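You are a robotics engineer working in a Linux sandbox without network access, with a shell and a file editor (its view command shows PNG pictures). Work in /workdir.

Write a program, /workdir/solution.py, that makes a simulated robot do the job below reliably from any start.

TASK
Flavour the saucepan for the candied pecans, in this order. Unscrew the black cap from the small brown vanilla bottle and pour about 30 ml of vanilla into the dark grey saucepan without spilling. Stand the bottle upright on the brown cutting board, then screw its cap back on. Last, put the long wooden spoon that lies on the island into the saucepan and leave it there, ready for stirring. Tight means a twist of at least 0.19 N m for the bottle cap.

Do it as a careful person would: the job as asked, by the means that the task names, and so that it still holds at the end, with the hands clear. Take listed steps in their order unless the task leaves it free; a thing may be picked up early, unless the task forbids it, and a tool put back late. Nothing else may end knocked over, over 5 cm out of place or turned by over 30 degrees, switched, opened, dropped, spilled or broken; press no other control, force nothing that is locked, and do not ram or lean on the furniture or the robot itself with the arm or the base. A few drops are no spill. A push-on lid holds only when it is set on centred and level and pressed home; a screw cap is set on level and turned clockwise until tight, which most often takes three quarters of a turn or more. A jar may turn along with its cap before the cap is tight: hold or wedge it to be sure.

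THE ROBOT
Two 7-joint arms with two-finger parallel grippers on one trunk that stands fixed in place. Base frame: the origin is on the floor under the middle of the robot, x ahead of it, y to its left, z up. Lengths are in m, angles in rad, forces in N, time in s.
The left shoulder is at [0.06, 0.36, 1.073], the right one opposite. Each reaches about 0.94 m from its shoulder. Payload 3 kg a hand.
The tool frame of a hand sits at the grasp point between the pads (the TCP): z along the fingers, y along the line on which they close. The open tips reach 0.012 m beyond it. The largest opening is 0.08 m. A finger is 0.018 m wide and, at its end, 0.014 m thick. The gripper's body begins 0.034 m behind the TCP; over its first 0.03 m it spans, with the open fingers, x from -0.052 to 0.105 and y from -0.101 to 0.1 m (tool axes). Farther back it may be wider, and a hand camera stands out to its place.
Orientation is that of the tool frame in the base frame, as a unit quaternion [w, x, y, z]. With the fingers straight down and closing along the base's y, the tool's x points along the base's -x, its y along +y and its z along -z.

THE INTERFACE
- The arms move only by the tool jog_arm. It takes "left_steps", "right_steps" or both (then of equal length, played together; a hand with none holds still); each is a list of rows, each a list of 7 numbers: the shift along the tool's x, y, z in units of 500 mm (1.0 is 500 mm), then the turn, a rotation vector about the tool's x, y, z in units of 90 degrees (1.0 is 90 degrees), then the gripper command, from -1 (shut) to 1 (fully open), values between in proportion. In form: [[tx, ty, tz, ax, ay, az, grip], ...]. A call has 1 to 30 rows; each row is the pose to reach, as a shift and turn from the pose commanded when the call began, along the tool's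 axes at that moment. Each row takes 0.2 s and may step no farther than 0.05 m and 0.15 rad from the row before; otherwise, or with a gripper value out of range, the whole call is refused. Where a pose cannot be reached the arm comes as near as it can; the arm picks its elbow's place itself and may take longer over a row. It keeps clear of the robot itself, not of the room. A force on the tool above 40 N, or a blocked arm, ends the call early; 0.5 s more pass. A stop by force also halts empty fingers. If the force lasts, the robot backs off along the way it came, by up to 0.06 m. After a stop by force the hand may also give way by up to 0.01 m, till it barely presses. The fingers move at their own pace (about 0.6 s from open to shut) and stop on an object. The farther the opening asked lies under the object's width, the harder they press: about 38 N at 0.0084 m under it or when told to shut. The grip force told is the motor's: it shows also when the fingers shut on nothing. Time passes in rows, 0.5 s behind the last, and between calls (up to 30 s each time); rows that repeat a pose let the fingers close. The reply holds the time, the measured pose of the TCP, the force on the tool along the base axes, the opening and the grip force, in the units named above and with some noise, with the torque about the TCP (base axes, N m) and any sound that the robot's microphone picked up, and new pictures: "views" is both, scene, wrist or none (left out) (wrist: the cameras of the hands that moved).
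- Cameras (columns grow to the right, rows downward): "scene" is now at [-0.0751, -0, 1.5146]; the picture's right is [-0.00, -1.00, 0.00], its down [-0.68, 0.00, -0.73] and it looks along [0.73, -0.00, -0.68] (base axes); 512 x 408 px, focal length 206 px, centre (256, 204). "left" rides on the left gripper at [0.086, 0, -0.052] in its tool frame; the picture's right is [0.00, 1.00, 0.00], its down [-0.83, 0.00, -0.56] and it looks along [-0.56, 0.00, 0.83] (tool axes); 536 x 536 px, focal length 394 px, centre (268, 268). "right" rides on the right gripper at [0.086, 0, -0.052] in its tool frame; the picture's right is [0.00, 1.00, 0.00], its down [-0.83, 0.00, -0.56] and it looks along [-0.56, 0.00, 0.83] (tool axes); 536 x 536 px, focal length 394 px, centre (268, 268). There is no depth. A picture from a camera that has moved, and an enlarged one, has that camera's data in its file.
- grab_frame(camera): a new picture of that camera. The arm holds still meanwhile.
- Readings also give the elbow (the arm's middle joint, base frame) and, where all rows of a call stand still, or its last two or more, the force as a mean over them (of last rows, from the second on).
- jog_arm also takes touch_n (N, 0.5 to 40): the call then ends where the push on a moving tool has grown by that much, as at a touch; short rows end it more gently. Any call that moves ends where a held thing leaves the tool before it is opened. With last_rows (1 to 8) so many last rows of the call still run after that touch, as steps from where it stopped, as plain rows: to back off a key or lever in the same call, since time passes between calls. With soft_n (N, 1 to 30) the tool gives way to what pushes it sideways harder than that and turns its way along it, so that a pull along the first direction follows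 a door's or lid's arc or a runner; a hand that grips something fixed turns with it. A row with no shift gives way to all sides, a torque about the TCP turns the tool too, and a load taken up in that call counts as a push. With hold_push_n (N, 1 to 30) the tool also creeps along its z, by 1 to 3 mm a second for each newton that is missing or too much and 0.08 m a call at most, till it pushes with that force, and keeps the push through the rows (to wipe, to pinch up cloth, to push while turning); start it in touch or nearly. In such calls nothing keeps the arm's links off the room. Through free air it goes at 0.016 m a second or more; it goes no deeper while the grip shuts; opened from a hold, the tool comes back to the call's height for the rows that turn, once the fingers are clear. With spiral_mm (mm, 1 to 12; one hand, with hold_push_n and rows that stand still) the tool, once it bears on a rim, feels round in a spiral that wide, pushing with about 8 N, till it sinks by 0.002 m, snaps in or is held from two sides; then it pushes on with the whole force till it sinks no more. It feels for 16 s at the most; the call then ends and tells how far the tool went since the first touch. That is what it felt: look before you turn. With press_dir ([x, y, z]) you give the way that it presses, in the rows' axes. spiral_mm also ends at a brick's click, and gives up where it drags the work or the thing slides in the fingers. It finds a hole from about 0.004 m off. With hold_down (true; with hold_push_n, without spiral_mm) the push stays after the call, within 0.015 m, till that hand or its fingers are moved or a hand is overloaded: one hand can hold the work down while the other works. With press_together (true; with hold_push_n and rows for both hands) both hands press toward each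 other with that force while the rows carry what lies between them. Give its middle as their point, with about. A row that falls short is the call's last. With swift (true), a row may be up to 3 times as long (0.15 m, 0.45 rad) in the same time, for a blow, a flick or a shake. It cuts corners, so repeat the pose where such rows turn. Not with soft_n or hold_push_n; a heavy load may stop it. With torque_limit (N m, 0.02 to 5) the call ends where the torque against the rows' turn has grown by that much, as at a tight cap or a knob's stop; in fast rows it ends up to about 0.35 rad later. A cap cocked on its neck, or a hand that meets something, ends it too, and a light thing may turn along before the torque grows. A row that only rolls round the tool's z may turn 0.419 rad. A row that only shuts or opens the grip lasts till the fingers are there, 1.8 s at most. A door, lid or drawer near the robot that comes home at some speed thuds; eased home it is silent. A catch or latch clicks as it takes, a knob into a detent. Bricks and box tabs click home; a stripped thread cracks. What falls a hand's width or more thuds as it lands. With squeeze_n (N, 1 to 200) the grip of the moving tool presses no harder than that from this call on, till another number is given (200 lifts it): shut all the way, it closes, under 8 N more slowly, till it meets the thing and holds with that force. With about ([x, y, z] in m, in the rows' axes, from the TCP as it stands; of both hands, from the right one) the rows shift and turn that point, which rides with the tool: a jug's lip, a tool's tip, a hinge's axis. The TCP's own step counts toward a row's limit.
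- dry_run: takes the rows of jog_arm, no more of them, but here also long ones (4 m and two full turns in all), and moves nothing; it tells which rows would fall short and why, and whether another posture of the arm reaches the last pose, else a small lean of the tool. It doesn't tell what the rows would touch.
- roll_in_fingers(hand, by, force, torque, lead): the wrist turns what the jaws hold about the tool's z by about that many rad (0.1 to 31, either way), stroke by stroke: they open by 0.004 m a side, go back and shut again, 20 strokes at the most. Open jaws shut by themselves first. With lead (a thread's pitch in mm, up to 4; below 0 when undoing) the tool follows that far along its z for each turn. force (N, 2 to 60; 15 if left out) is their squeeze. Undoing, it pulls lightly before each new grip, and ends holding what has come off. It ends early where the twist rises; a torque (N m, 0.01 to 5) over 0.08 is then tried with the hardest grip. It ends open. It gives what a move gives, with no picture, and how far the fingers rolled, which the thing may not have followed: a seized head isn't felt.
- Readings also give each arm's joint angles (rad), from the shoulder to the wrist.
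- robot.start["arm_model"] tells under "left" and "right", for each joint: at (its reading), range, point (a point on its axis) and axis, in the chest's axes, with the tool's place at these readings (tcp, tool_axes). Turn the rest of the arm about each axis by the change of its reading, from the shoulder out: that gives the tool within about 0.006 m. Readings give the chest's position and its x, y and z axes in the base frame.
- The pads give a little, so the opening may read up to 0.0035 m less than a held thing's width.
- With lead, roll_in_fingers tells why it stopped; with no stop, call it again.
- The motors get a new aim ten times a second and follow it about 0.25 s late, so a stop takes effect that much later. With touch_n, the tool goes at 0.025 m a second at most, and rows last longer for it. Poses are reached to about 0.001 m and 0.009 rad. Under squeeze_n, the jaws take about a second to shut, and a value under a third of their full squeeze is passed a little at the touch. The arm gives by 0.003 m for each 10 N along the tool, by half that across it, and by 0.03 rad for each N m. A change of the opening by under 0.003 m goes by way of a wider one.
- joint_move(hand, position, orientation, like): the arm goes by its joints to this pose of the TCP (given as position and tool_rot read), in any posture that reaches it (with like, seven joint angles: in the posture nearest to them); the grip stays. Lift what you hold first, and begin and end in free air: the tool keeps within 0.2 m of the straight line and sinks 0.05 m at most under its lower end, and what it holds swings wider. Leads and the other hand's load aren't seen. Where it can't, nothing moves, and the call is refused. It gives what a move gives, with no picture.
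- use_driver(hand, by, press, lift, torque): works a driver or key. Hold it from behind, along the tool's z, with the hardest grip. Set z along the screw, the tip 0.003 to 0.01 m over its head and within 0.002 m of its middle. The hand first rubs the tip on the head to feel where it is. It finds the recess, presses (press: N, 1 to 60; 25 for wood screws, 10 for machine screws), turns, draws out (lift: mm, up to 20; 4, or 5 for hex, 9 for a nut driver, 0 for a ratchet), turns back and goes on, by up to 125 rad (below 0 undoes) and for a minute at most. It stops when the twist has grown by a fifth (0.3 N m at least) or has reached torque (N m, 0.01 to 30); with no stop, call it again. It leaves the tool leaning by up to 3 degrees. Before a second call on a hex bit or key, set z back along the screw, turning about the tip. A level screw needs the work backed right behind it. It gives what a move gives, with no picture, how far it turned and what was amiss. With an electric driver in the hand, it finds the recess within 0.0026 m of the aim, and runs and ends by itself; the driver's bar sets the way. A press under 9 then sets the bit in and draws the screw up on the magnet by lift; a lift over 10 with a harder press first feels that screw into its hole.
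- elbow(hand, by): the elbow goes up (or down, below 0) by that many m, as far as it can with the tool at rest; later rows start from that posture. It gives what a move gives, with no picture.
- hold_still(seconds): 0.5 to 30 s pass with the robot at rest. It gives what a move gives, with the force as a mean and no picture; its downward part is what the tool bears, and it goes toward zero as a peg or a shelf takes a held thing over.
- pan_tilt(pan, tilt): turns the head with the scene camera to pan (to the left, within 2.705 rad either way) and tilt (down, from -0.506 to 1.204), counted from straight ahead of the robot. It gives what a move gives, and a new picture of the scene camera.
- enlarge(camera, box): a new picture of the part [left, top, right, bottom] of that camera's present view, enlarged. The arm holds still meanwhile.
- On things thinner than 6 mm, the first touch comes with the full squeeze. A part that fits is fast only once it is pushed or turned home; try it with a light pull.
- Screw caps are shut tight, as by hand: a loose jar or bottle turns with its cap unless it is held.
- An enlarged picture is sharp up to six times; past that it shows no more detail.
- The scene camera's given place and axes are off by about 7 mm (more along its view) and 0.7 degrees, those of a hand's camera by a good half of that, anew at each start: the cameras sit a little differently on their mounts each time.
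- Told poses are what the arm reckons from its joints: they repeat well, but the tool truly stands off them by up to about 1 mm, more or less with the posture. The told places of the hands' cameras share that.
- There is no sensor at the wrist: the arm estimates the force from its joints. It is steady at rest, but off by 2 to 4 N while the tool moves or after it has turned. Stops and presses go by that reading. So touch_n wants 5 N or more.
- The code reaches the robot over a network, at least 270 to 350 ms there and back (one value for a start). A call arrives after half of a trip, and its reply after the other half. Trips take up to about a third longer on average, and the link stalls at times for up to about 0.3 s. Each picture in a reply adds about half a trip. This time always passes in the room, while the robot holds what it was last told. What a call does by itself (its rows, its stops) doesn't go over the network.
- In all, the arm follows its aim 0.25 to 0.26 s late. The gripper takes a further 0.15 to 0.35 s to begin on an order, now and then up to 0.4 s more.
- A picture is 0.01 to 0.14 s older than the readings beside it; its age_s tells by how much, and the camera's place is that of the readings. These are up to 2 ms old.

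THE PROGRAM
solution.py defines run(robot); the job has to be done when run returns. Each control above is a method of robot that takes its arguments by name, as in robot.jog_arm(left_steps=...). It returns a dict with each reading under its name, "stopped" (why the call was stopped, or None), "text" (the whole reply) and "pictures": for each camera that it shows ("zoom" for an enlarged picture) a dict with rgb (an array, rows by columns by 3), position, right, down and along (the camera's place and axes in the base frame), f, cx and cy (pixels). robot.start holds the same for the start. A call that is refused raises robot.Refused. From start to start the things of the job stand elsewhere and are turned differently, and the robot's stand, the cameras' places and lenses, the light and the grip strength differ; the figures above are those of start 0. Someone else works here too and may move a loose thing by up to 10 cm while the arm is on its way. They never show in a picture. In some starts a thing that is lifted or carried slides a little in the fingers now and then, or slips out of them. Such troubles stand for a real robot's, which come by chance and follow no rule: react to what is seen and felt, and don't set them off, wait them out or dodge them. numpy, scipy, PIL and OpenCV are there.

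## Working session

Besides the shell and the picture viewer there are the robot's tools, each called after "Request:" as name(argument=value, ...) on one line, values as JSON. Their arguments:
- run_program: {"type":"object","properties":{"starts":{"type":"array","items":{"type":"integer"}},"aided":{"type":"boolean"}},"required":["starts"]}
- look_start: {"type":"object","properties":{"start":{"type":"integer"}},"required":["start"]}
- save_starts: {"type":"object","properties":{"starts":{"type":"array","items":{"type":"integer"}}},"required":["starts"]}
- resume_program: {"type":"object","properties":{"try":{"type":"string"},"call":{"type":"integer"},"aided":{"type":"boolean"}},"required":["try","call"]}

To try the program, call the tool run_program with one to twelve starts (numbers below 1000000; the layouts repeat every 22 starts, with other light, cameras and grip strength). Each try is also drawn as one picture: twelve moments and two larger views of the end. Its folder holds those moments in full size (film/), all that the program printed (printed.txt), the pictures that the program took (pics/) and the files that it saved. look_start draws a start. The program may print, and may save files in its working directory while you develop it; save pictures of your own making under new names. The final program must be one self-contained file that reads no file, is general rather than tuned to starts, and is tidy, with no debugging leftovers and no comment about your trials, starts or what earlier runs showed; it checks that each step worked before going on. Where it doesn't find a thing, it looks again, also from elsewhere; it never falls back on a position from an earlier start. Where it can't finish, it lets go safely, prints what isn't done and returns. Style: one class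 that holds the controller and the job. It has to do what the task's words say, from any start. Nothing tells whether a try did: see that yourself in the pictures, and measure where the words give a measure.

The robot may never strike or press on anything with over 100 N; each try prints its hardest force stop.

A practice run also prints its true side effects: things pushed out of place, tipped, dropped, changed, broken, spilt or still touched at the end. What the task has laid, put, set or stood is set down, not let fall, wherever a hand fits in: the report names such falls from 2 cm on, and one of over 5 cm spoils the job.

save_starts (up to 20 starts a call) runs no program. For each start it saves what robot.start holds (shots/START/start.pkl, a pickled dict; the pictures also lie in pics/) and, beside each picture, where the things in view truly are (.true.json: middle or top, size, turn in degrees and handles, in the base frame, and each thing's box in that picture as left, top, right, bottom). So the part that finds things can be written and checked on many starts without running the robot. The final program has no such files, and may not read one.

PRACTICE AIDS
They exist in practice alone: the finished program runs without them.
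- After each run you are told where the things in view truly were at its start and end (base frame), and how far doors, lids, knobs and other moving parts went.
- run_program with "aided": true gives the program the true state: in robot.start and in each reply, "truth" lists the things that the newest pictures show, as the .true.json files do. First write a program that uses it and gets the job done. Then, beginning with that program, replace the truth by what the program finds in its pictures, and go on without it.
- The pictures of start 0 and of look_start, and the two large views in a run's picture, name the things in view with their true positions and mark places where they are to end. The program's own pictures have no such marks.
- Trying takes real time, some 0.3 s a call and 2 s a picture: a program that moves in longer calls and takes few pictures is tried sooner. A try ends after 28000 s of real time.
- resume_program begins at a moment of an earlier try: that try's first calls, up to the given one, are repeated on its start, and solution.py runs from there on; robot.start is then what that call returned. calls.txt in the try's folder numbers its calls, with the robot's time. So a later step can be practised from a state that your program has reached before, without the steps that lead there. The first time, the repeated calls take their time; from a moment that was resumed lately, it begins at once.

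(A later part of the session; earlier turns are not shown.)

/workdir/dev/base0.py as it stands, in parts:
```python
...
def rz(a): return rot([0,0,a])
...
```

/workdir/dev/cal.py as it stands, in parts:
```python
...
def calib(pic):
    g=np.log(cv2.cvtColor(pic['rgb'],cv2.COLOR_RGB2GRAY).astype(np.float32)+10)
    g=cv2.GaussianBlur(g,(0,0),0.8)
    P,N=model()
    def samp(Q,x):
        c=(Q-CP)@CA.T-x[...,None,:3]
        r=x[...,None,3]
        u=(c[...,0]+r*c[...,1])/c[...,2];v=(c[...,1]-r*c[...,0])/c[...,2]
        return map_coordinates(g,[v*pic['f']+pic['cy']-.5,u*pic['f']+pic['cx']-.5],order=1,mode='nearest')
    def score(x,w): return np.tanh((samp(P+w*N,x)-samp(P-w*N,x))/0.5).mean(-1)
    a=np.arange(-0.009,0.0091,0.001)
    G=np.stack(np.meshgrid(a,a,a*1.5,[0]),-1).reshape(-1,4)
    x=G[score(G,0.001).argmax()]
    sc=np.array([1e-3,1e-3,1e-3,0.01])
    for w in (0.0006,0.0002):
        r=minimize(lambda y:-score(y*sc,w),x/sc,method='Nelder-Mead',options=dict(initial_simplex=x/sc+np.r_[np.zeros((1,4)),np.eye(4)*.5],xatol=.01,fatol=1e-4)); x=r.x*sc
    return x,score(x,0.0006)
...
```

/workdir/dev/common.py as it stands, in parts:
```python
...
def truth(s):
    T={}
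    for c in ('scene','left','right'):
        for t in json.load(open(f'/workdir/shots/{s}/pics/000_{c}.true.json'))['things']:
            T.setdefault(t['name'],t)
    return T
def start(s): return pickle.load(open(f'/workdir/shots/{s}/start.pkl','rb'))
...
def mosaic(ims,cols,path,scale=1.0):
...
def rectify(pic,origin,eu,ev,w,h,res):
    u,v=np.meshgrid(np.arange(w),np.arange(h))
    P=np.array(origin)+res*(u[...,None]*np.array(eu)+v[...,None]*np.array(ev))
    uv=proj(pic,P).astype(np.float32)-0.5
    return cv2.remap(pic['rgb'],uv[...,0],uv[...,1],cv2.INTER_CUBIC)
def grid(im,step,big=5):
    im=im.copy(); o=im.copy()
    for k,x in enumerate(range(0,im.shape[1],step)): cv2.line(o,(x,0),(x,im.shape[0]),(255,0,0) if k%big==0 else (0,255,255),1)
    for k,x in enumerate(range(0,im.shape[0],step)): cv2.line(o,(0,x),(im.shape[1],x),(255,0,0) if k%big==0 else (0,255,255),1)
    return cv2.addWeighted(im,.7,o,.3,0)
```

View /tmp/a.png

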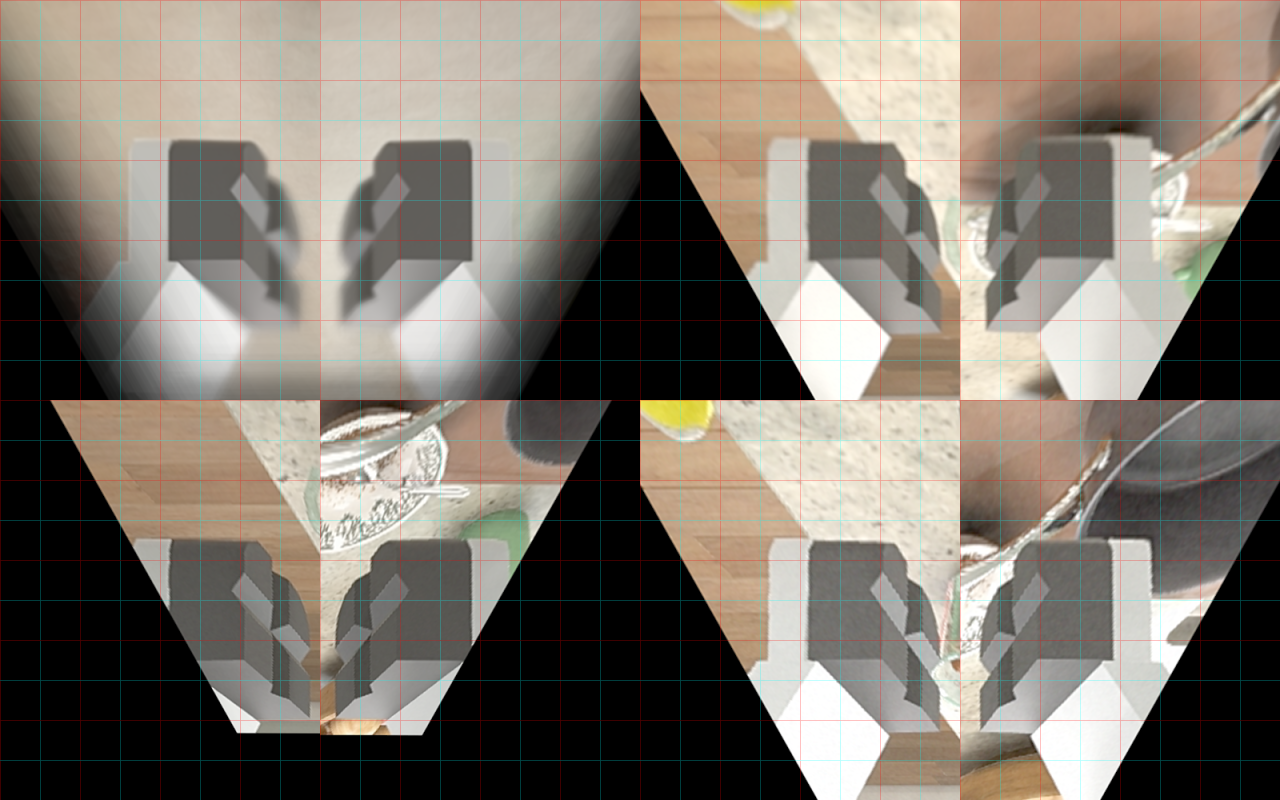

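```bash
cd /workdir/dev; sed -i 's/-\.0075/-.0048/g; s/,\.0075/,.0102/g' cal.py; cat > t1.py <<'E'
from cal import *
def fixed(pic):
    x,_=calib(pic);A=np.array([pic['right'],pic['down'],pic['along']])
    return dict(pic,position=pic['position']+x[:3]@A,right=A[0]+x[3]*A[1],down=A[1]-x[3]*A[0])
ims=[];sp=[];bd=[]
for s in (1,7,13,14,15,17,19,8):
    T=truth(s);q=fixed(start(s)['pictures']['left'])
    t=T['wooden spoon'];R=rz(np.radians(t['yaw']))
    sp.append(rectify(q,np.array(t['centre'])+R@[-.16,.04,0],R[:,0],-R[:,1],1280,320,0.00025))
    t=T['saucepan'];R=rz(np.radians(t['yaw']));c=np.array(t['centre'])-R[:,0]*0.0885
    if s in (7,14):
      for z in (1.005,1.015): ims.append(rectify(q,np.r_[c[:2],z]+R@[-.11,.11,0],R[:,0],-R[:,1],640,352,0.000625)); cv2.circle(ims[-1],(176,176),146,(0,255,0))
mosaic(ims,2,'/tmp/b.png'); b=cv2.imread('/tmp/b.png')[...,::-1]
cv2.imwrite('/tmp/a.png',np.vstack([grid(sp[2],40),grid(np.mean(sp,0).astype(np.uint8),40),b])[...,::-1])
ims=[]
for s,c in ((0,'left'),(21,'right'),(9,'scene'),(30,'left')):
    L=np.log(cv2.GaussianBlur(start(s)['pictures'][c]['rgb'].astype(np.float32),(0,0),1)+12)
    ims+=[start(s)['pictures'][c]['rgb']]+[np.clip(60+f*280,0,255).astype(np.uint8) for f in (L[...,0]-L[...,1],L[...,1]-L[...,2])]
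mosaic(ims,3,'/tmp/b.png',0.6)
E
python3 t1.py
```

```text
(no output)
```

View /tmp/a.png

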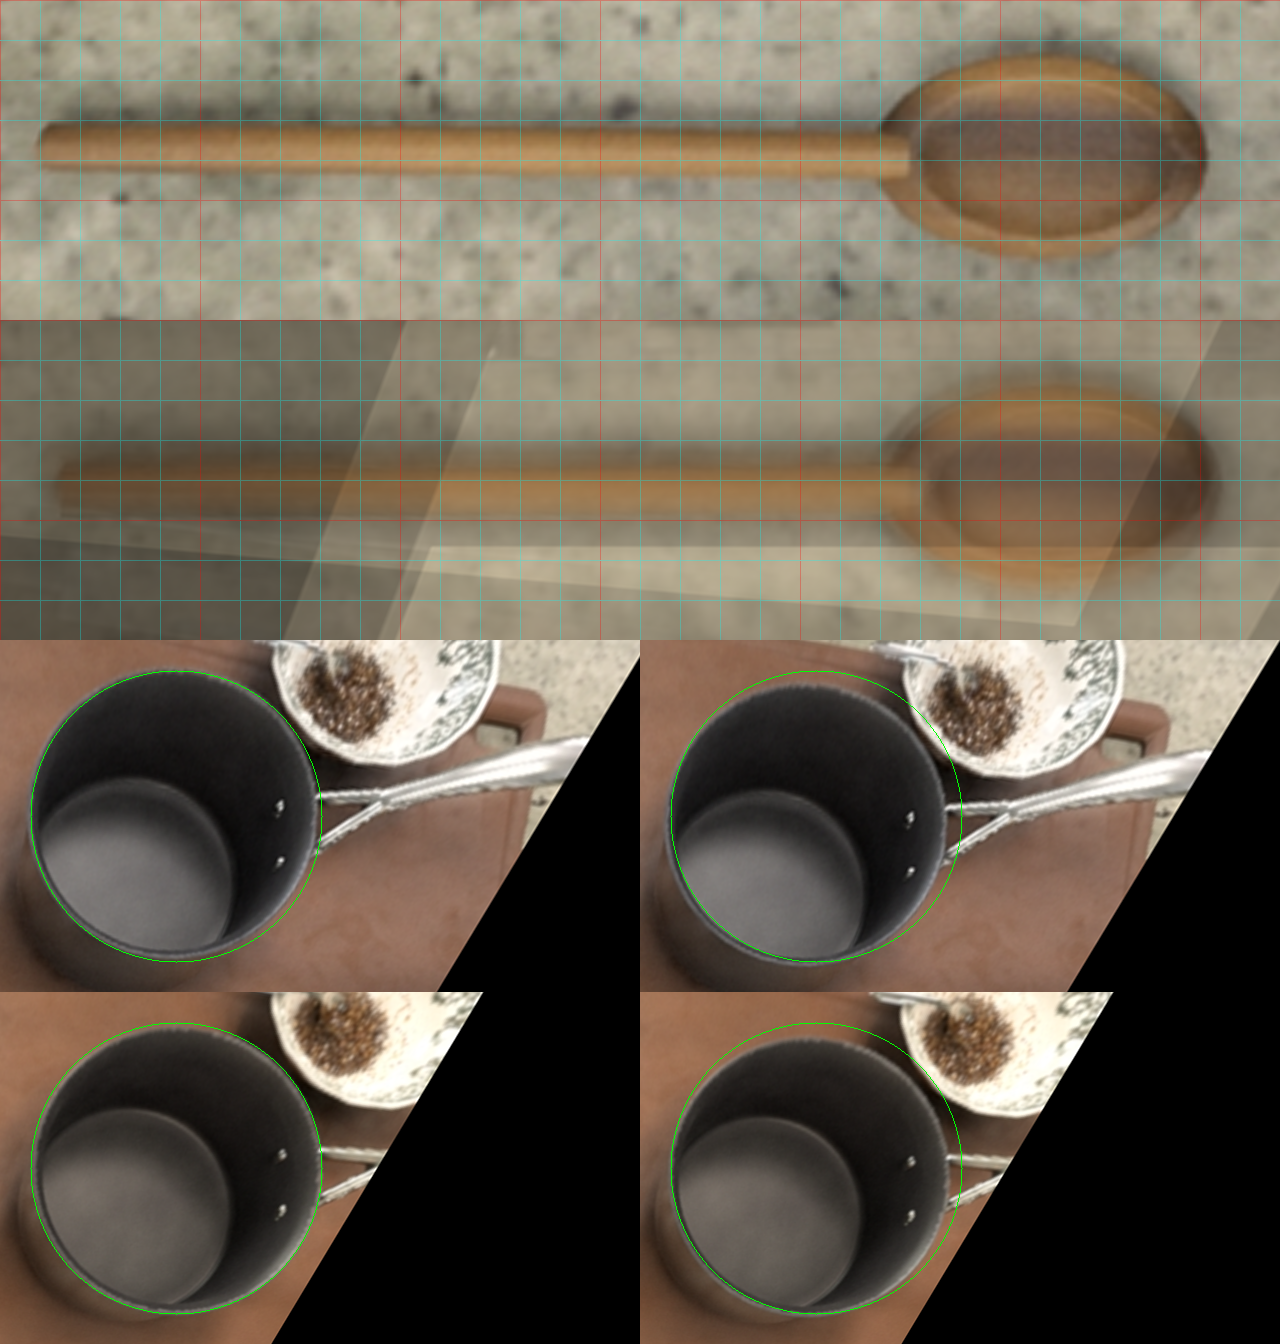

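View /tmp/b.png

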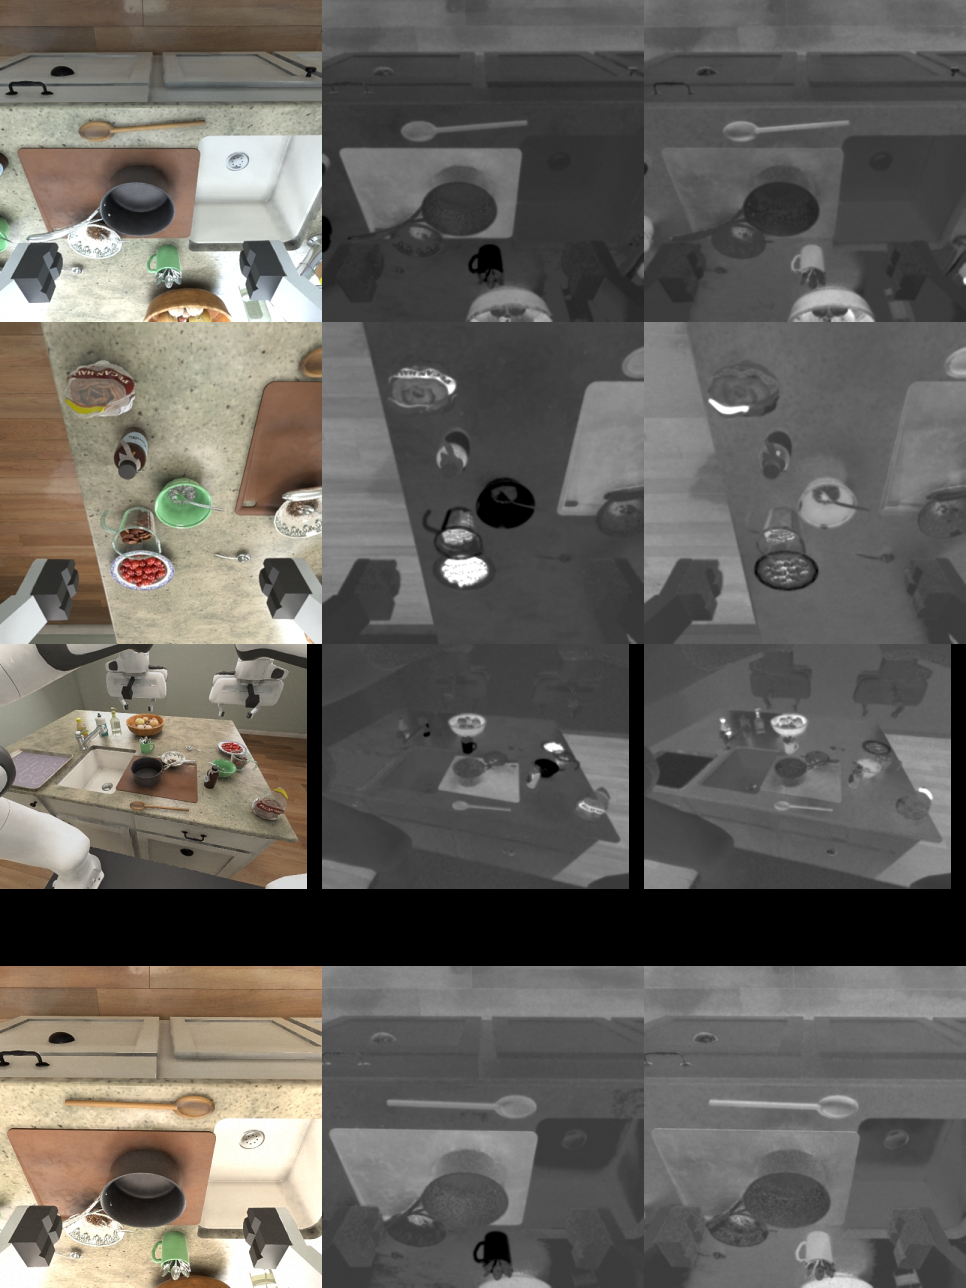

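```bash
mkdir -p /workdir/dev/src; cd /workdir/dev; cat > src/10_head.py <<'E'
"""Flavour the saucepan: open the vanilla, pour 30 ml, stand and shut the bottle, add the spoon.

The right hand fetches the bottle by its cap and works the cap from above.  The left hand holds
the bottle from the side, pours while its camera watches the mouth, and at last lays the spoon in.
Lengths are in m and angles in rad; places are in the base frame unless a name says otherwise.
"""
import cv2
import numpy as np
from scipy.ndimage import maximum_filter
from scipy.optimize import minimize
from scipy.spatial.transform import Rotation

X, Y, Z = np.eye(3)

# The robot: the hand camera's place and its right, down and along axes in the tool frame.
CAMERA_PLACE = np.array([0.086, 0.0, -0.052])
CAMERA_AXES = np.array([[0.0, 1.0, 0.0], [-0.8274, 0.0, -0.5616], [-0.5616, 0.0, 0.8274]])
FULL_GAP = 0.08

# The things.  A profile lists (radius, height) of a round thing.
COUNTER = 0.915
BOARD_TOP = COUNTER + 0.006
BOARD_HALF = np.array([0.1675, 0.2235])
PAN_RADIUS, PAN_HEIGHT, PAN_FLOOR = 0.091, 0.085, 0.007
PAN_PROFILE = [(0.080, 0.0), (0.087, 0.010), (PAN_RADIUS, PAN_HEIGHT)]
BOTTLE_RADIUS, NECK_TOP, CAP_TOP = 0.030, 0.134, 0.137
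BODY_PROFILE = [(0.027, 0.0), (0.030, 0.004), (0.030, 0.090), (0.0285, 0.098), (0.023, 0.108)]
NECK_RADIUS = 0.0115
CAP_RADIUS, CAP_HEIGHT, THREAD_PITCH = 0.015, 0.017, 0.003
CAP_PROFILE = [(CAP_RADIUS, -CAP_HEIGHT), (CAP_RADIUS, -0.001), (CAP_RADIUS - 0.001, 0.0)]
SPOON_HALF, SPOON_RADIUS = 0.145, 0.006
SPOON_BOWL = (0.104, 0.041, 0.0245)  # its middle along the spoon, half length, half width
E
cat > src/30_vision.py <<'E'

    # ------------------------------------------------------------------ pictures

    def view(self, picture, camera, gap=FULL_GAP):
        """A picture with its corrected camera and the colour fields that the finders use."""
        axes = np.array([picture["right"], picture["down"], picture["along"]])
        view = {"origin": np.array(picture["position"]), "axes": axes, "f": picture["f"],
                "centre": np.array([picture["cx"], picture["cy"]]) - 0.5, "rgb": picture["rgb"]}
        smooth = cv2.GaussianBlur(picture["rgb"].astype(np.float32), (0, 0), 0.8)
        log = np.log(smooth + 12.0)
        if camera != "scene":
            tool = Rotation.from_matrix(axes.T @ CAMERA_AXES).as_matrix()
            view["tool"] = (view["origin"] - tool @ CAMERA_PLACE, tool)
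        if camera in self.mount:
            view = self.remounted(view, self.mount[camera])
            log[self.finger_mask(view, gap)] = np.nan
        red, green, blue = log.transpose(2, 0, 1)
        view.update(log=log, dark=-(red + green) / 0.7, red=(red - green) / 0.12,
                    yellow=(green - blue) / 0.12)
        return view

    @staticmethod
    def remounted(view, error):
        """The view after a shift of its camera along its own axes and a small roll."""
        right, down, along = view["axes"]
        return dict(view, origin=view["origin"] + error[:3] @ view["axes"],
                    axes=np.array([right + error[3] * down, down - error[3] * right, along]))

    def finger_mask(self, view, gap):
        place, tool = view["tool"]
        mask = np.zeros(view["rgb"].shape[:2], np.uint8)
        for sign in (-1, 1):
            corners = [(x, sign * (gap / 2 + y), z) for x in (-0.009, 0.009)
                       for y, z in ((0, 0.011), (0.015, 0.011), (0, -0.006), (0.012, -0.03), (0.03, -0.03))]
            pixels = self.project(view, place + np.array(corners) @ tool.T)
            cv2.fillConvexPoly(mask, cv2.convexHull(pixels.round().astype(np.int32)), 1)
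        return mask > 0

    @staticmethod
    def project(view, points):
        local = (points - view["origin"]) @ view["axes"].T
        return view["centre"] + view["f"] * local[..., :2] / np.maximum(local[..., 2:], 1e-3)

    def sample(self, view, field, points):
        """The field where the points appear; NaN out of sight."""
        pixels = np.clip(self.project(view, points), -9, 9999).astype(np.float32)
        flat = pixels.reshape(-1, pixels.shape[-2], 2)
        values = cv2.remap(view[field], flat, None, cv2.INTER_LINEAR, borderValue=(np.nan,) * 3)
        return values.reshape(pixels.shape[:-1] + view[field].shape[2:])

    def contrast(self, view, field, edges):
        """How well the field drops from the inner to the outer edge points: -1 to 1, NaN if unseen."""
        inner, outer = edges
        return np.tanh(self.sample(view, field, inner) - self.sample(view, field, outer))

    @staticmethod
    def rating(contrasts, seen=0.6):
        """Mean contrast along the last axis, lowered where less than the given share is in sight."""
        count = np.maximum(np.isfinite(contrasts).sum(-1), seen * contrasts.shape[-1])
        return np.nansum(contrasts, -1) / count

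    @staticmethod
    def climb(score, start, steps):
        """The local maximum of score near start, and its value."""
        start, steps = np.array(start, float), np.array(steps, float)
        simplex = np.vstack([np.zeros(len(start)), np.eye(len(start))])
        best = minimize(lambda x: -score(start + x * steps), simplex[0], method="Nelder-Mead",
                        options={"initial_simplex": simplex, "xatol": 0.02, "fatol": 1e-4})
        return start + best.x * steps, -best.fun

    @staticmethod
    def lattice(middle, reach, step):
        """Points of a level square about middle, indexed by x and then y."""
        ticks = np.arange(-round(reach / step), round(reach / step) + 1) * step
        return middle + ticks[:, None, None] * X + ticks[None, :, None] * Y

    @staticmethod
    def peaks(scores, count, apart):
        top = np.argwhere(scores == maximum_filter(scores, size=2 * apart + 1))
        return [tuple(index) for index in top[np.argsort(-scores[tuple(top.T)])[:count]]]

    def calibrate(self, hand, picture):
        """Find how the hand's camera sits on its mount from the edges of the open finger pads."""
        view = self.view(picture, hand)
        place, tool = view["tool"]
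        points, normals = [], []
        for sign in (-1, 1):
            face, back, tip, root = sign * 0.04, sign * 0.049, 0.0102, -0.0048
            for start, end, normal in (((0.008, back, root), (0.008, back, tip), sign * Y),
                                       ((0.008, face, tip), (0.008, back, tip), Z),
                                       ((0.008, face, root), (0.008, back, root), -Z),
                                       ((0.008, sign * 0.048, root), (-0.008, sign * 0.048, root), sign * Y)):
                points += list(np.linspace(start, end, 12)[1:-1])
                normals += [normal] * 10
        points, normals = place + np.array(points) @ tool.T, np.array(normals) @ tool.T

        def score(error, width):
            edges = (points - width * normals, points + width * normals)
            return self.rating(self.contrast(self.remounted(view, error), "dark", edges), 1.0)

        ticks = np.arange(-0.010, 0.0101, 0.001)
        errors = np.stack(np.meshgrid(ticks, ticks, 1.6 * ticks), -1).reshape(-1, 3)
        moved = points - (errors @ view["axes"])[:, None]
        coarse = self.rating(self.contrast(view, "dark", (moved - 0.001 * normals, moved + 0.001 * normals)), 1.0)
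        error = np.append(errors[coarse.argmax()], 0.0)
        for width in (0.0006, 0.0002):
            error, _ = self.climb(lambda e: score(e, width), error, [0.0005] * 3 + [0.005])
        if score(error, 0.0006) > 0.7:
            self.mount[hand] = error

    # ------------------------------------------------------------------ outlines

    def silhouette(self, view, profile, foot, width, axis=Z, count=64):
        """Points just inside and just outside the outline of a round, convex thing."""
        first = self.unit(np.cross(axis, X if abs(axis[0]) < 0.9 else Y))
        angles = np.linspace(0, 2 * np.pi, 48, endpoint=False)[:, None]
        ring = np.cos(angles) * first + np.sin(angles) * np.cross(axis, first)
        points = np.concatenate([foot + radius * ring + height * axis for radius, height in profile])
        hull = cv2.convexHull(self.project(view, points).astype(np.float32), returnPoints=False)[:, 0]
        loop = points[np.append(hull, hull[0])]
        sides = np.diff(loop, axis=0)
        run = np.append(0, np.cumsum(np.linalg.norm(np.diff(self.project(view, loop), axis=0), axis=1)))
        at = np.interp((np.arange(count) + 0.5) / count * run[-1], run, np.arange(len(run)))
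        side = np.minimum(at.astype(int), len(sides) - 1)
        outline = loop[side] + (at - side)[:, None] * sides[side]
        normals = self.unit(np.cross(sides[side], outline - view["origin"]))
        normals *= np.sign(((outline - points.mean(0)) * normals).sum(1))[:, None]
        return np.array([outline - width * normals, outline + width * normals])

    def bottle_edges(self, view, foot, width, axis=Z):
        """The outline of the capped bottle: its body where the cap doesn't hide it, and the cap."""
        top = foot + CAP_TOP * axis
        body = self.silhouette(view, BODY_PROFILE, foot, width, axis)
        sight = self.unit(body[1] - view["origin"])
        clear = np.linalg.norm(np.cross(top - 0.016 * axis - view["origin"], sight), axis=1) > 0.023
        return np.concatenate([body[:, clear], self.silhouette(view, CAP_PROFILE, top, width, axis, 36)], 1)

    def fit_round(self, views, edges, guess, reach, widths):
        """Slide a dark round thing over a level plane until its outline fits; place and rating."""
        place = np.array(guess, float)
        for width in widths:
            shifts = self.lattice(np.zeros(3), reach, width / 2).reshape(-1, 1, 3)
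            outlines = [edges(view, place, width) for view in views]
            scores = self.rating(np.concatenate(
                [self.contrast(view, "dark", outline[:, None] + shifts) for view, outline in zip(views, outlines)],
                -1), 0.8 / len(views))
            place, reach = place + shifts[scores.argmax(), 0], 1.5 * width
        return place, scores.max()

    def search_flat(self, views, field, edges, middle, reach, step, angles):
        """Rate a flat outline at every place of a lattice and every angle."""
        margin = int(np.ceil(np.linalg.norm(edges, axis=-1).max() / step)) + 1
        places = self.lattice(middle, reach, step)
        size = len(places)
        wide = self.lattice(middle, (size // 2 + margin) * step, step)
        maps = np.array([self.sample(view, field, wide) for view in views])
        scores = np.zeros((len(angles), size, size), np.float32)
        for total, angle in zip(scores, angles):
            cells = np.round(edges @ self.turn(Z * angle).T / step).astype(int) + margin
            for (i, j, _), (k, m, _) in zip(*cells):
                drop = np.clip(maps[:, i:i + size, j:j + size] - maps[:, k:k + size, m:m + size], -1, 1)
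                seen = np.isfinite(drop)
                total += np.where(seen, drop, 0).sum(0) / np.maximum(seen.sum(0, dtype=np.float32), 1)
        return places, scores / edges.shape[1]

    def fit_flat(self, views, field, edges, middle, reach, step, angles):
        """Best place, angle and rating of a flat outline; edges(width) gives its point pairs."""
        places, scores = self.search_flat(views, field, edges(1.2 * step), middle, reach, step, angles)
        best = np.unravel_index(scores.argmax(), scores.shape)
        pose = [*places[best[1:]][:2], angles[best[0]]]

        def score(pose, outline):
            placed = outline @ self.turn(Z * pose[2]).T + [pose[0], pose[1], middle[2]]
            contrasts = np.array([self.contrast(view, field, placed) for view in views])
            seen = np.isfinite(contrasts).sum(0)
            return self.rating(np.where(seen > 0, np.nansum(contrasts, 0) / np.maximum(seen, 1), np.nan), 0.8)

        for width in (step, step / 2, step / 4):
            outline = edges(width)
            pose, _ = self.climb(lambda p: score(p, outline), pose, [width, width, 6 * width])
        return np.array([pose[0], pose[1], middle[2]]), pose[2], score(pose, edges(0.8 * step))

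    @staticmethod
    def board_edges(width):
        along = np.linspace(-0.88, 0.88, 10)[:, None]
        half = np.append(BOARD_HALF, 0)
        sides = [(sign * out, side) for out, side in ((X, Y), (Y, X)) for sign in (-1, 1)]
        points = np.concatenate([(out + along * side) * half for out, side in sides])
        normals = np.repeat([out for out, _ in sides], len(along), 0)
        return np.array([points - width * normals, points + width * normals])

    def spoon_edges(self, width):
        middle, length, breadth = SPOON_BOWL
        angles = np.linspace(-2.4, 2.4, 13)[:, None]
        along = np.linspace(-SPOON_HALF + 0.008, middle - length - 0.01, 9)[:, None]
        points = [middle * X + length * np.cos(angles) * X + breadth * np.sin(angles) * Y,
                  along * X + SPOON_RADIUS * Y, along * X - SPOON_RADIUS * Y, [-SPOON_HALF * X]]
        normals = [self.unit(breadth * np.cos(angles) * X + length * np.sin(angles) * Y),
                   [Y] * len(along), [-Y] * len(along), [-X]]
        points, normals = np.concatenate(points), np.concatenate(normals)
        return np.array([points - min(width, SPOON_RADIUS) * normals, points + width * normals])

    @staticmethod
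    def disc_edges(radius, width):
        angles = np.linspace(0, 2 * np.pi, 24, endpoint=False)[:, None]
        ring = np.cos(angles) * X + np.sin(angles) * Y
        return np.array([(radius - width) * ring, (radius + width) * ring])

    # ------------------------------------------------------------------ finders

    def find_board(self, views):
        """Middle of the board's top and the board's axes, or None."""
        angles = np.radians(np.arange(-90, 90, 5))
        place, angle, score = self.fit_flat(views, "red", self.board_edges, np.array([0.7, 0.05, BOARD_TOP]),
                                            0.4, 0.0125, angles)
        self.note("board", place, angle, score)
        return (place, self.turn(Z * angle)) if score > 0.5 else None

    def find_pan(self, views, near):
        """Middle of the saucepan's foot, or None."""
        rim = np.array([near[0], near[1], BOARD_TOP + PAN_HEIGHT])
        places, scores = self.search_flat(views, "dark", self.disc_edges(PAN_RADIUS, 0.012), rim, 0.32, 0.008, [0])
        fits = []
        for peak in self.peaks(scores[0], 4, 4):
            foot, score = self.fit_round(views, lambda v, p, w: self.silhouette(v, PAN_PROFILE, p, w),
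                                         places[peak] - PAN_HEIGHT * Z, 0.03, (0.01, 0.005))
            fits.append((score, foot))
        score, foot = max(fits, key=lambda fit: fit[0])
        self.note("pan", foot, sorted(f[0] for f in fits))
        return foot if score > 0.45 else None

    def find_bottle(self, views, near, reach):
        """Middle of the foot of the upright, capped bottle, or None."""
        places = self.lattice(np.array([near[0], near[1], COUNTER]), reach, 0.005)
        drops = []
        for view in views:
            aside = self.unit(np.cross(places - view["origin"], Z))
            for height, radius in ((0.015, 0.03), (0.05, 0.03), (0.08, 0.03), (0.095, 0.03), (0.128, 0.015)):
                for out in (aside, -aside):
                    edges = [places + height * Z + (radius + margin) * out for margin in (-0.008, 0.008)]
                    drops.append(self.contrast(view, "dark", edges))
        scores = self.rating(np.stack(drops, -1), 0.8 / len(views))
        fits = []
        for peak in self.peaks(scores, 6, 4):
            foot, score = self.fit_round(views, self.bottle_edges, places[peak], 0.02, (0.006, 0.004))
            fits.append((score, foot))
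        score, foot = max(fits, key=lambda fit: fit[0])
        self.note("bottle", foot, sorted(f[0] for f in fits if f[0] == score or np.linalg.norm(f[1] - foot) > 0.04))
        return foot if score > 0.45 else None
E
cat > t2.py <<'E'
from common import *
import time,sys
src=open('src/10_head.py').read()+'''
class V:
    def __init__(s): s.mount={}; s.notes={}
    def note(s,n,*a): s.notes[n]=a
    @staticmethod
    def unit(v): return v/np.maximum(np.linalg.norm(v,axis=-1,keepdims=True),1e-12)
    @staticmethod
    def turn(v): return Rotation.from_rotvec(v).as_matrix()
'''+open('src/30_vision.py').read()
exec(src)
np.set_printoptions(precision=2,suppress=True,linewidth=200)
def panc(T):
    t=T['saucepan'];a=np.radians(t['yaw']);return np.array(t['centre'][:2])-0.0885*np.array([np.cos(a),np.sin(a)])
if __name__=='__main__':
  for s in range(int(sys.argv[1]),int(sys.argv[2])):
    d=start(s);T=truth(s);v=V();t0=time.time()
    for h in ('left','right'): v.calibrate(h,d['pictures'][h])
    views=[v.view(d['pictures'][c],c) for c in ('scene','left','right')]
    b=v.find_board(views); v.find_pan(views,b[0]); v.find_bottle(views,[0.65,-0.15],0.4)
    n=v.notes
    print(s,len(v.mount),'B',((n['board'][0]-T['cutting board']['top'])[:2]*1e3).round(),np.degrees(n['board'][1]).round(1),round(n['board'][2],2),'P',((n['pan'][0][:2]-panc(T))*1e3).round(),np.array(n['pan'][1][-2:]),'V',((n['bottle'][0]-T['vanilla bottle']['centre'])[:2]*1e3).round(),np.array(n['bottle'][1][-2:]),round(time.time()-t0,1))
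E
OMP_NUM_THREADS=1 python3 t2.py 0 22
```

```text
0 2 B [ 1. -8.] -1.0 0.74 P [-5. -1.] [0.64 0.65] V [-5.  0.] [0.38 0.55] 0.8
1 2 B [-1.  1.] -0.7 0.8 P [-6.  6.] [0.67 0.67] V [ 0. -2.] [0.32 0.66] 0.7
2 2 B [-6. -2.] 0.2 0.78 P [-11.  -8.] [0.64 0.64] V [-3. -1.] [0.29 0.81] 0.7
3 2 B [-2. -0.] -0.7 0.69 P [-7.  4.] [0.68 0.68] V [-6. 17.] [0.34 0.57] 0.7
4 2 B [-1. -3.] -1.1 0.77 P [-6. -1.] [0.68 0.69] V [-1. -4.] [0.32 0.7 ] 0.7
5 2 B [-1. -1.] -0.5 0.71 P [-6. -9.] [0.28 0.58] V [0. 0.] [0.24 0.7 ] 0.7
6 2 B [-4. -2.] -0.7 0.82 P [-4.  0.] [0.69 0.69] V [ 0. -2.] [0.33 0.91] 0.7
7 2 B [2. 1.] -0.6 0.7 P [-4.  8.] [0.61 0.61] V [6. 3.] [0.3  0.63] 0.7
8 2 B [4. 0.] -0.5 0.72 P [-2.  5.] [0.62 0.62] V [-2.  4.] [0.43 0.7 ] 0.7
9 2 B [-1. -1.] -0.5 0.7 P [-10.   1.] [0.29 0.62] V [-8. 12.] [0.29 0.48] 0.7
10 2 B [-0. -0.] -1.1 0.7 P [-8.  4.] [0.66 0.66] V [-1.  0.] [0.27 0.69] 0.6
11 2 B [-3. -2.] -0.9 0.68 P [-5. -6.] [0.59 0.59] V [-3. -4.] [0.27 0.75] 0.5
12 2 B [-2. -3.] -0.2 0.78 P [-8.  1.] [0.3  0.68] V [5. 2.] [0.32 0.83] 0.5
13 2 B [-5. -3.] -0.8 0.65 P [-9.  1.] [0.6 0.6] V [ 2. -1.] [0.32 0.5 ] 0.7
14 2 B [ 0. -0.] -0.2 0.56 P [-5.  8.] [0.53 0.53] V [ 4. -1.] [0.3  0.63] 0.8
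15 2 B [2. 2.] -0.3 0.58 P [-6.  6.] [0.54 0.54] V [3. 3.] [0.32 0.6 ] 0.9
16 2 B [ 1. -1.] -0.5 0.58 P [-27.  -9.] [0.26 0.46] V [-23.  -3.] [0.52 0.77] 0.9
17 2 B [-1. -0.] -0.2 0.61 P [-11.   7.] [0.27 0.5 ] V [-22.  -4.] [0.29 0.65] 0.6
18 2 B [-5. -1.] -0.0 0.72 P [-14.   4.] [0.38 0.59] V [2. 5.] [0.3  0.63] 0.6
19 2 B [ 4. -0.] -0.4 0.62 P [-5.  1.] [0.25 0.62] V [-2.  2.] [0.27 0.59] 0.8
20 2 B [-1.  2.] -0.6 0.78 P [-8.  7.] [0.69 0.69] V [-4.  1.] [0.33 0.83] 0.7
21 2 B [ 2. -2.] -0.8 0.71 P [-6. -3.] [0.59 0.59] V [4. 3.] [0.34 0.76] 0.7
```

```bash
cd /workdir/dev; cat > t3.py <<'E'
from t2 import *
def crop(v,view,E,size=300,col=(0,255,0)):
    uv=v.project(view,E.mean(0)); c=(uv.min(0)+uv.max(0))/2; h=(uv.max(0)-uv.min(0)).max()*0.75; k=size/2/h
    A=np.array([[k,0,size/2-k*c[0]],[0,k,size/2-k*c[1]]])
    im=cv2.warpAffine(view['rgb'],A,(size,size),flags=cv2.INTER_CUBIC)
    for p in uv: cv2.circle(im,tuple(int(round(x)) for x in A@[*p,1]),1,col,-1)
    return im
if __name__=='__main__':
  ims=[]
  for s in (3,9,16,17):
    d=start(s);T=truth(s);v=V()
    for h in ('left','right'): v.calibrate(h,d['pictures'][h])
    views=[v.view(d['pictures'][c],c) for c in ('scene','left','right')]
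    for w in (views[0],views[2]): ims.append(crop(v,w,v.bottle_edges(w,np.r_[T['vanilla bottle']['centre'][:2],0.915],0.001)))
    for w in (views[0],views[1]): ims.append(crop(v,w,v.silhouette(w,PAN_PROFILE,np.r_[panc(T),0.921],0.001)))
  mosaic(ims,4,'/tmp/a.png')
E
python3 t3.py
```

```text
(no output)
```

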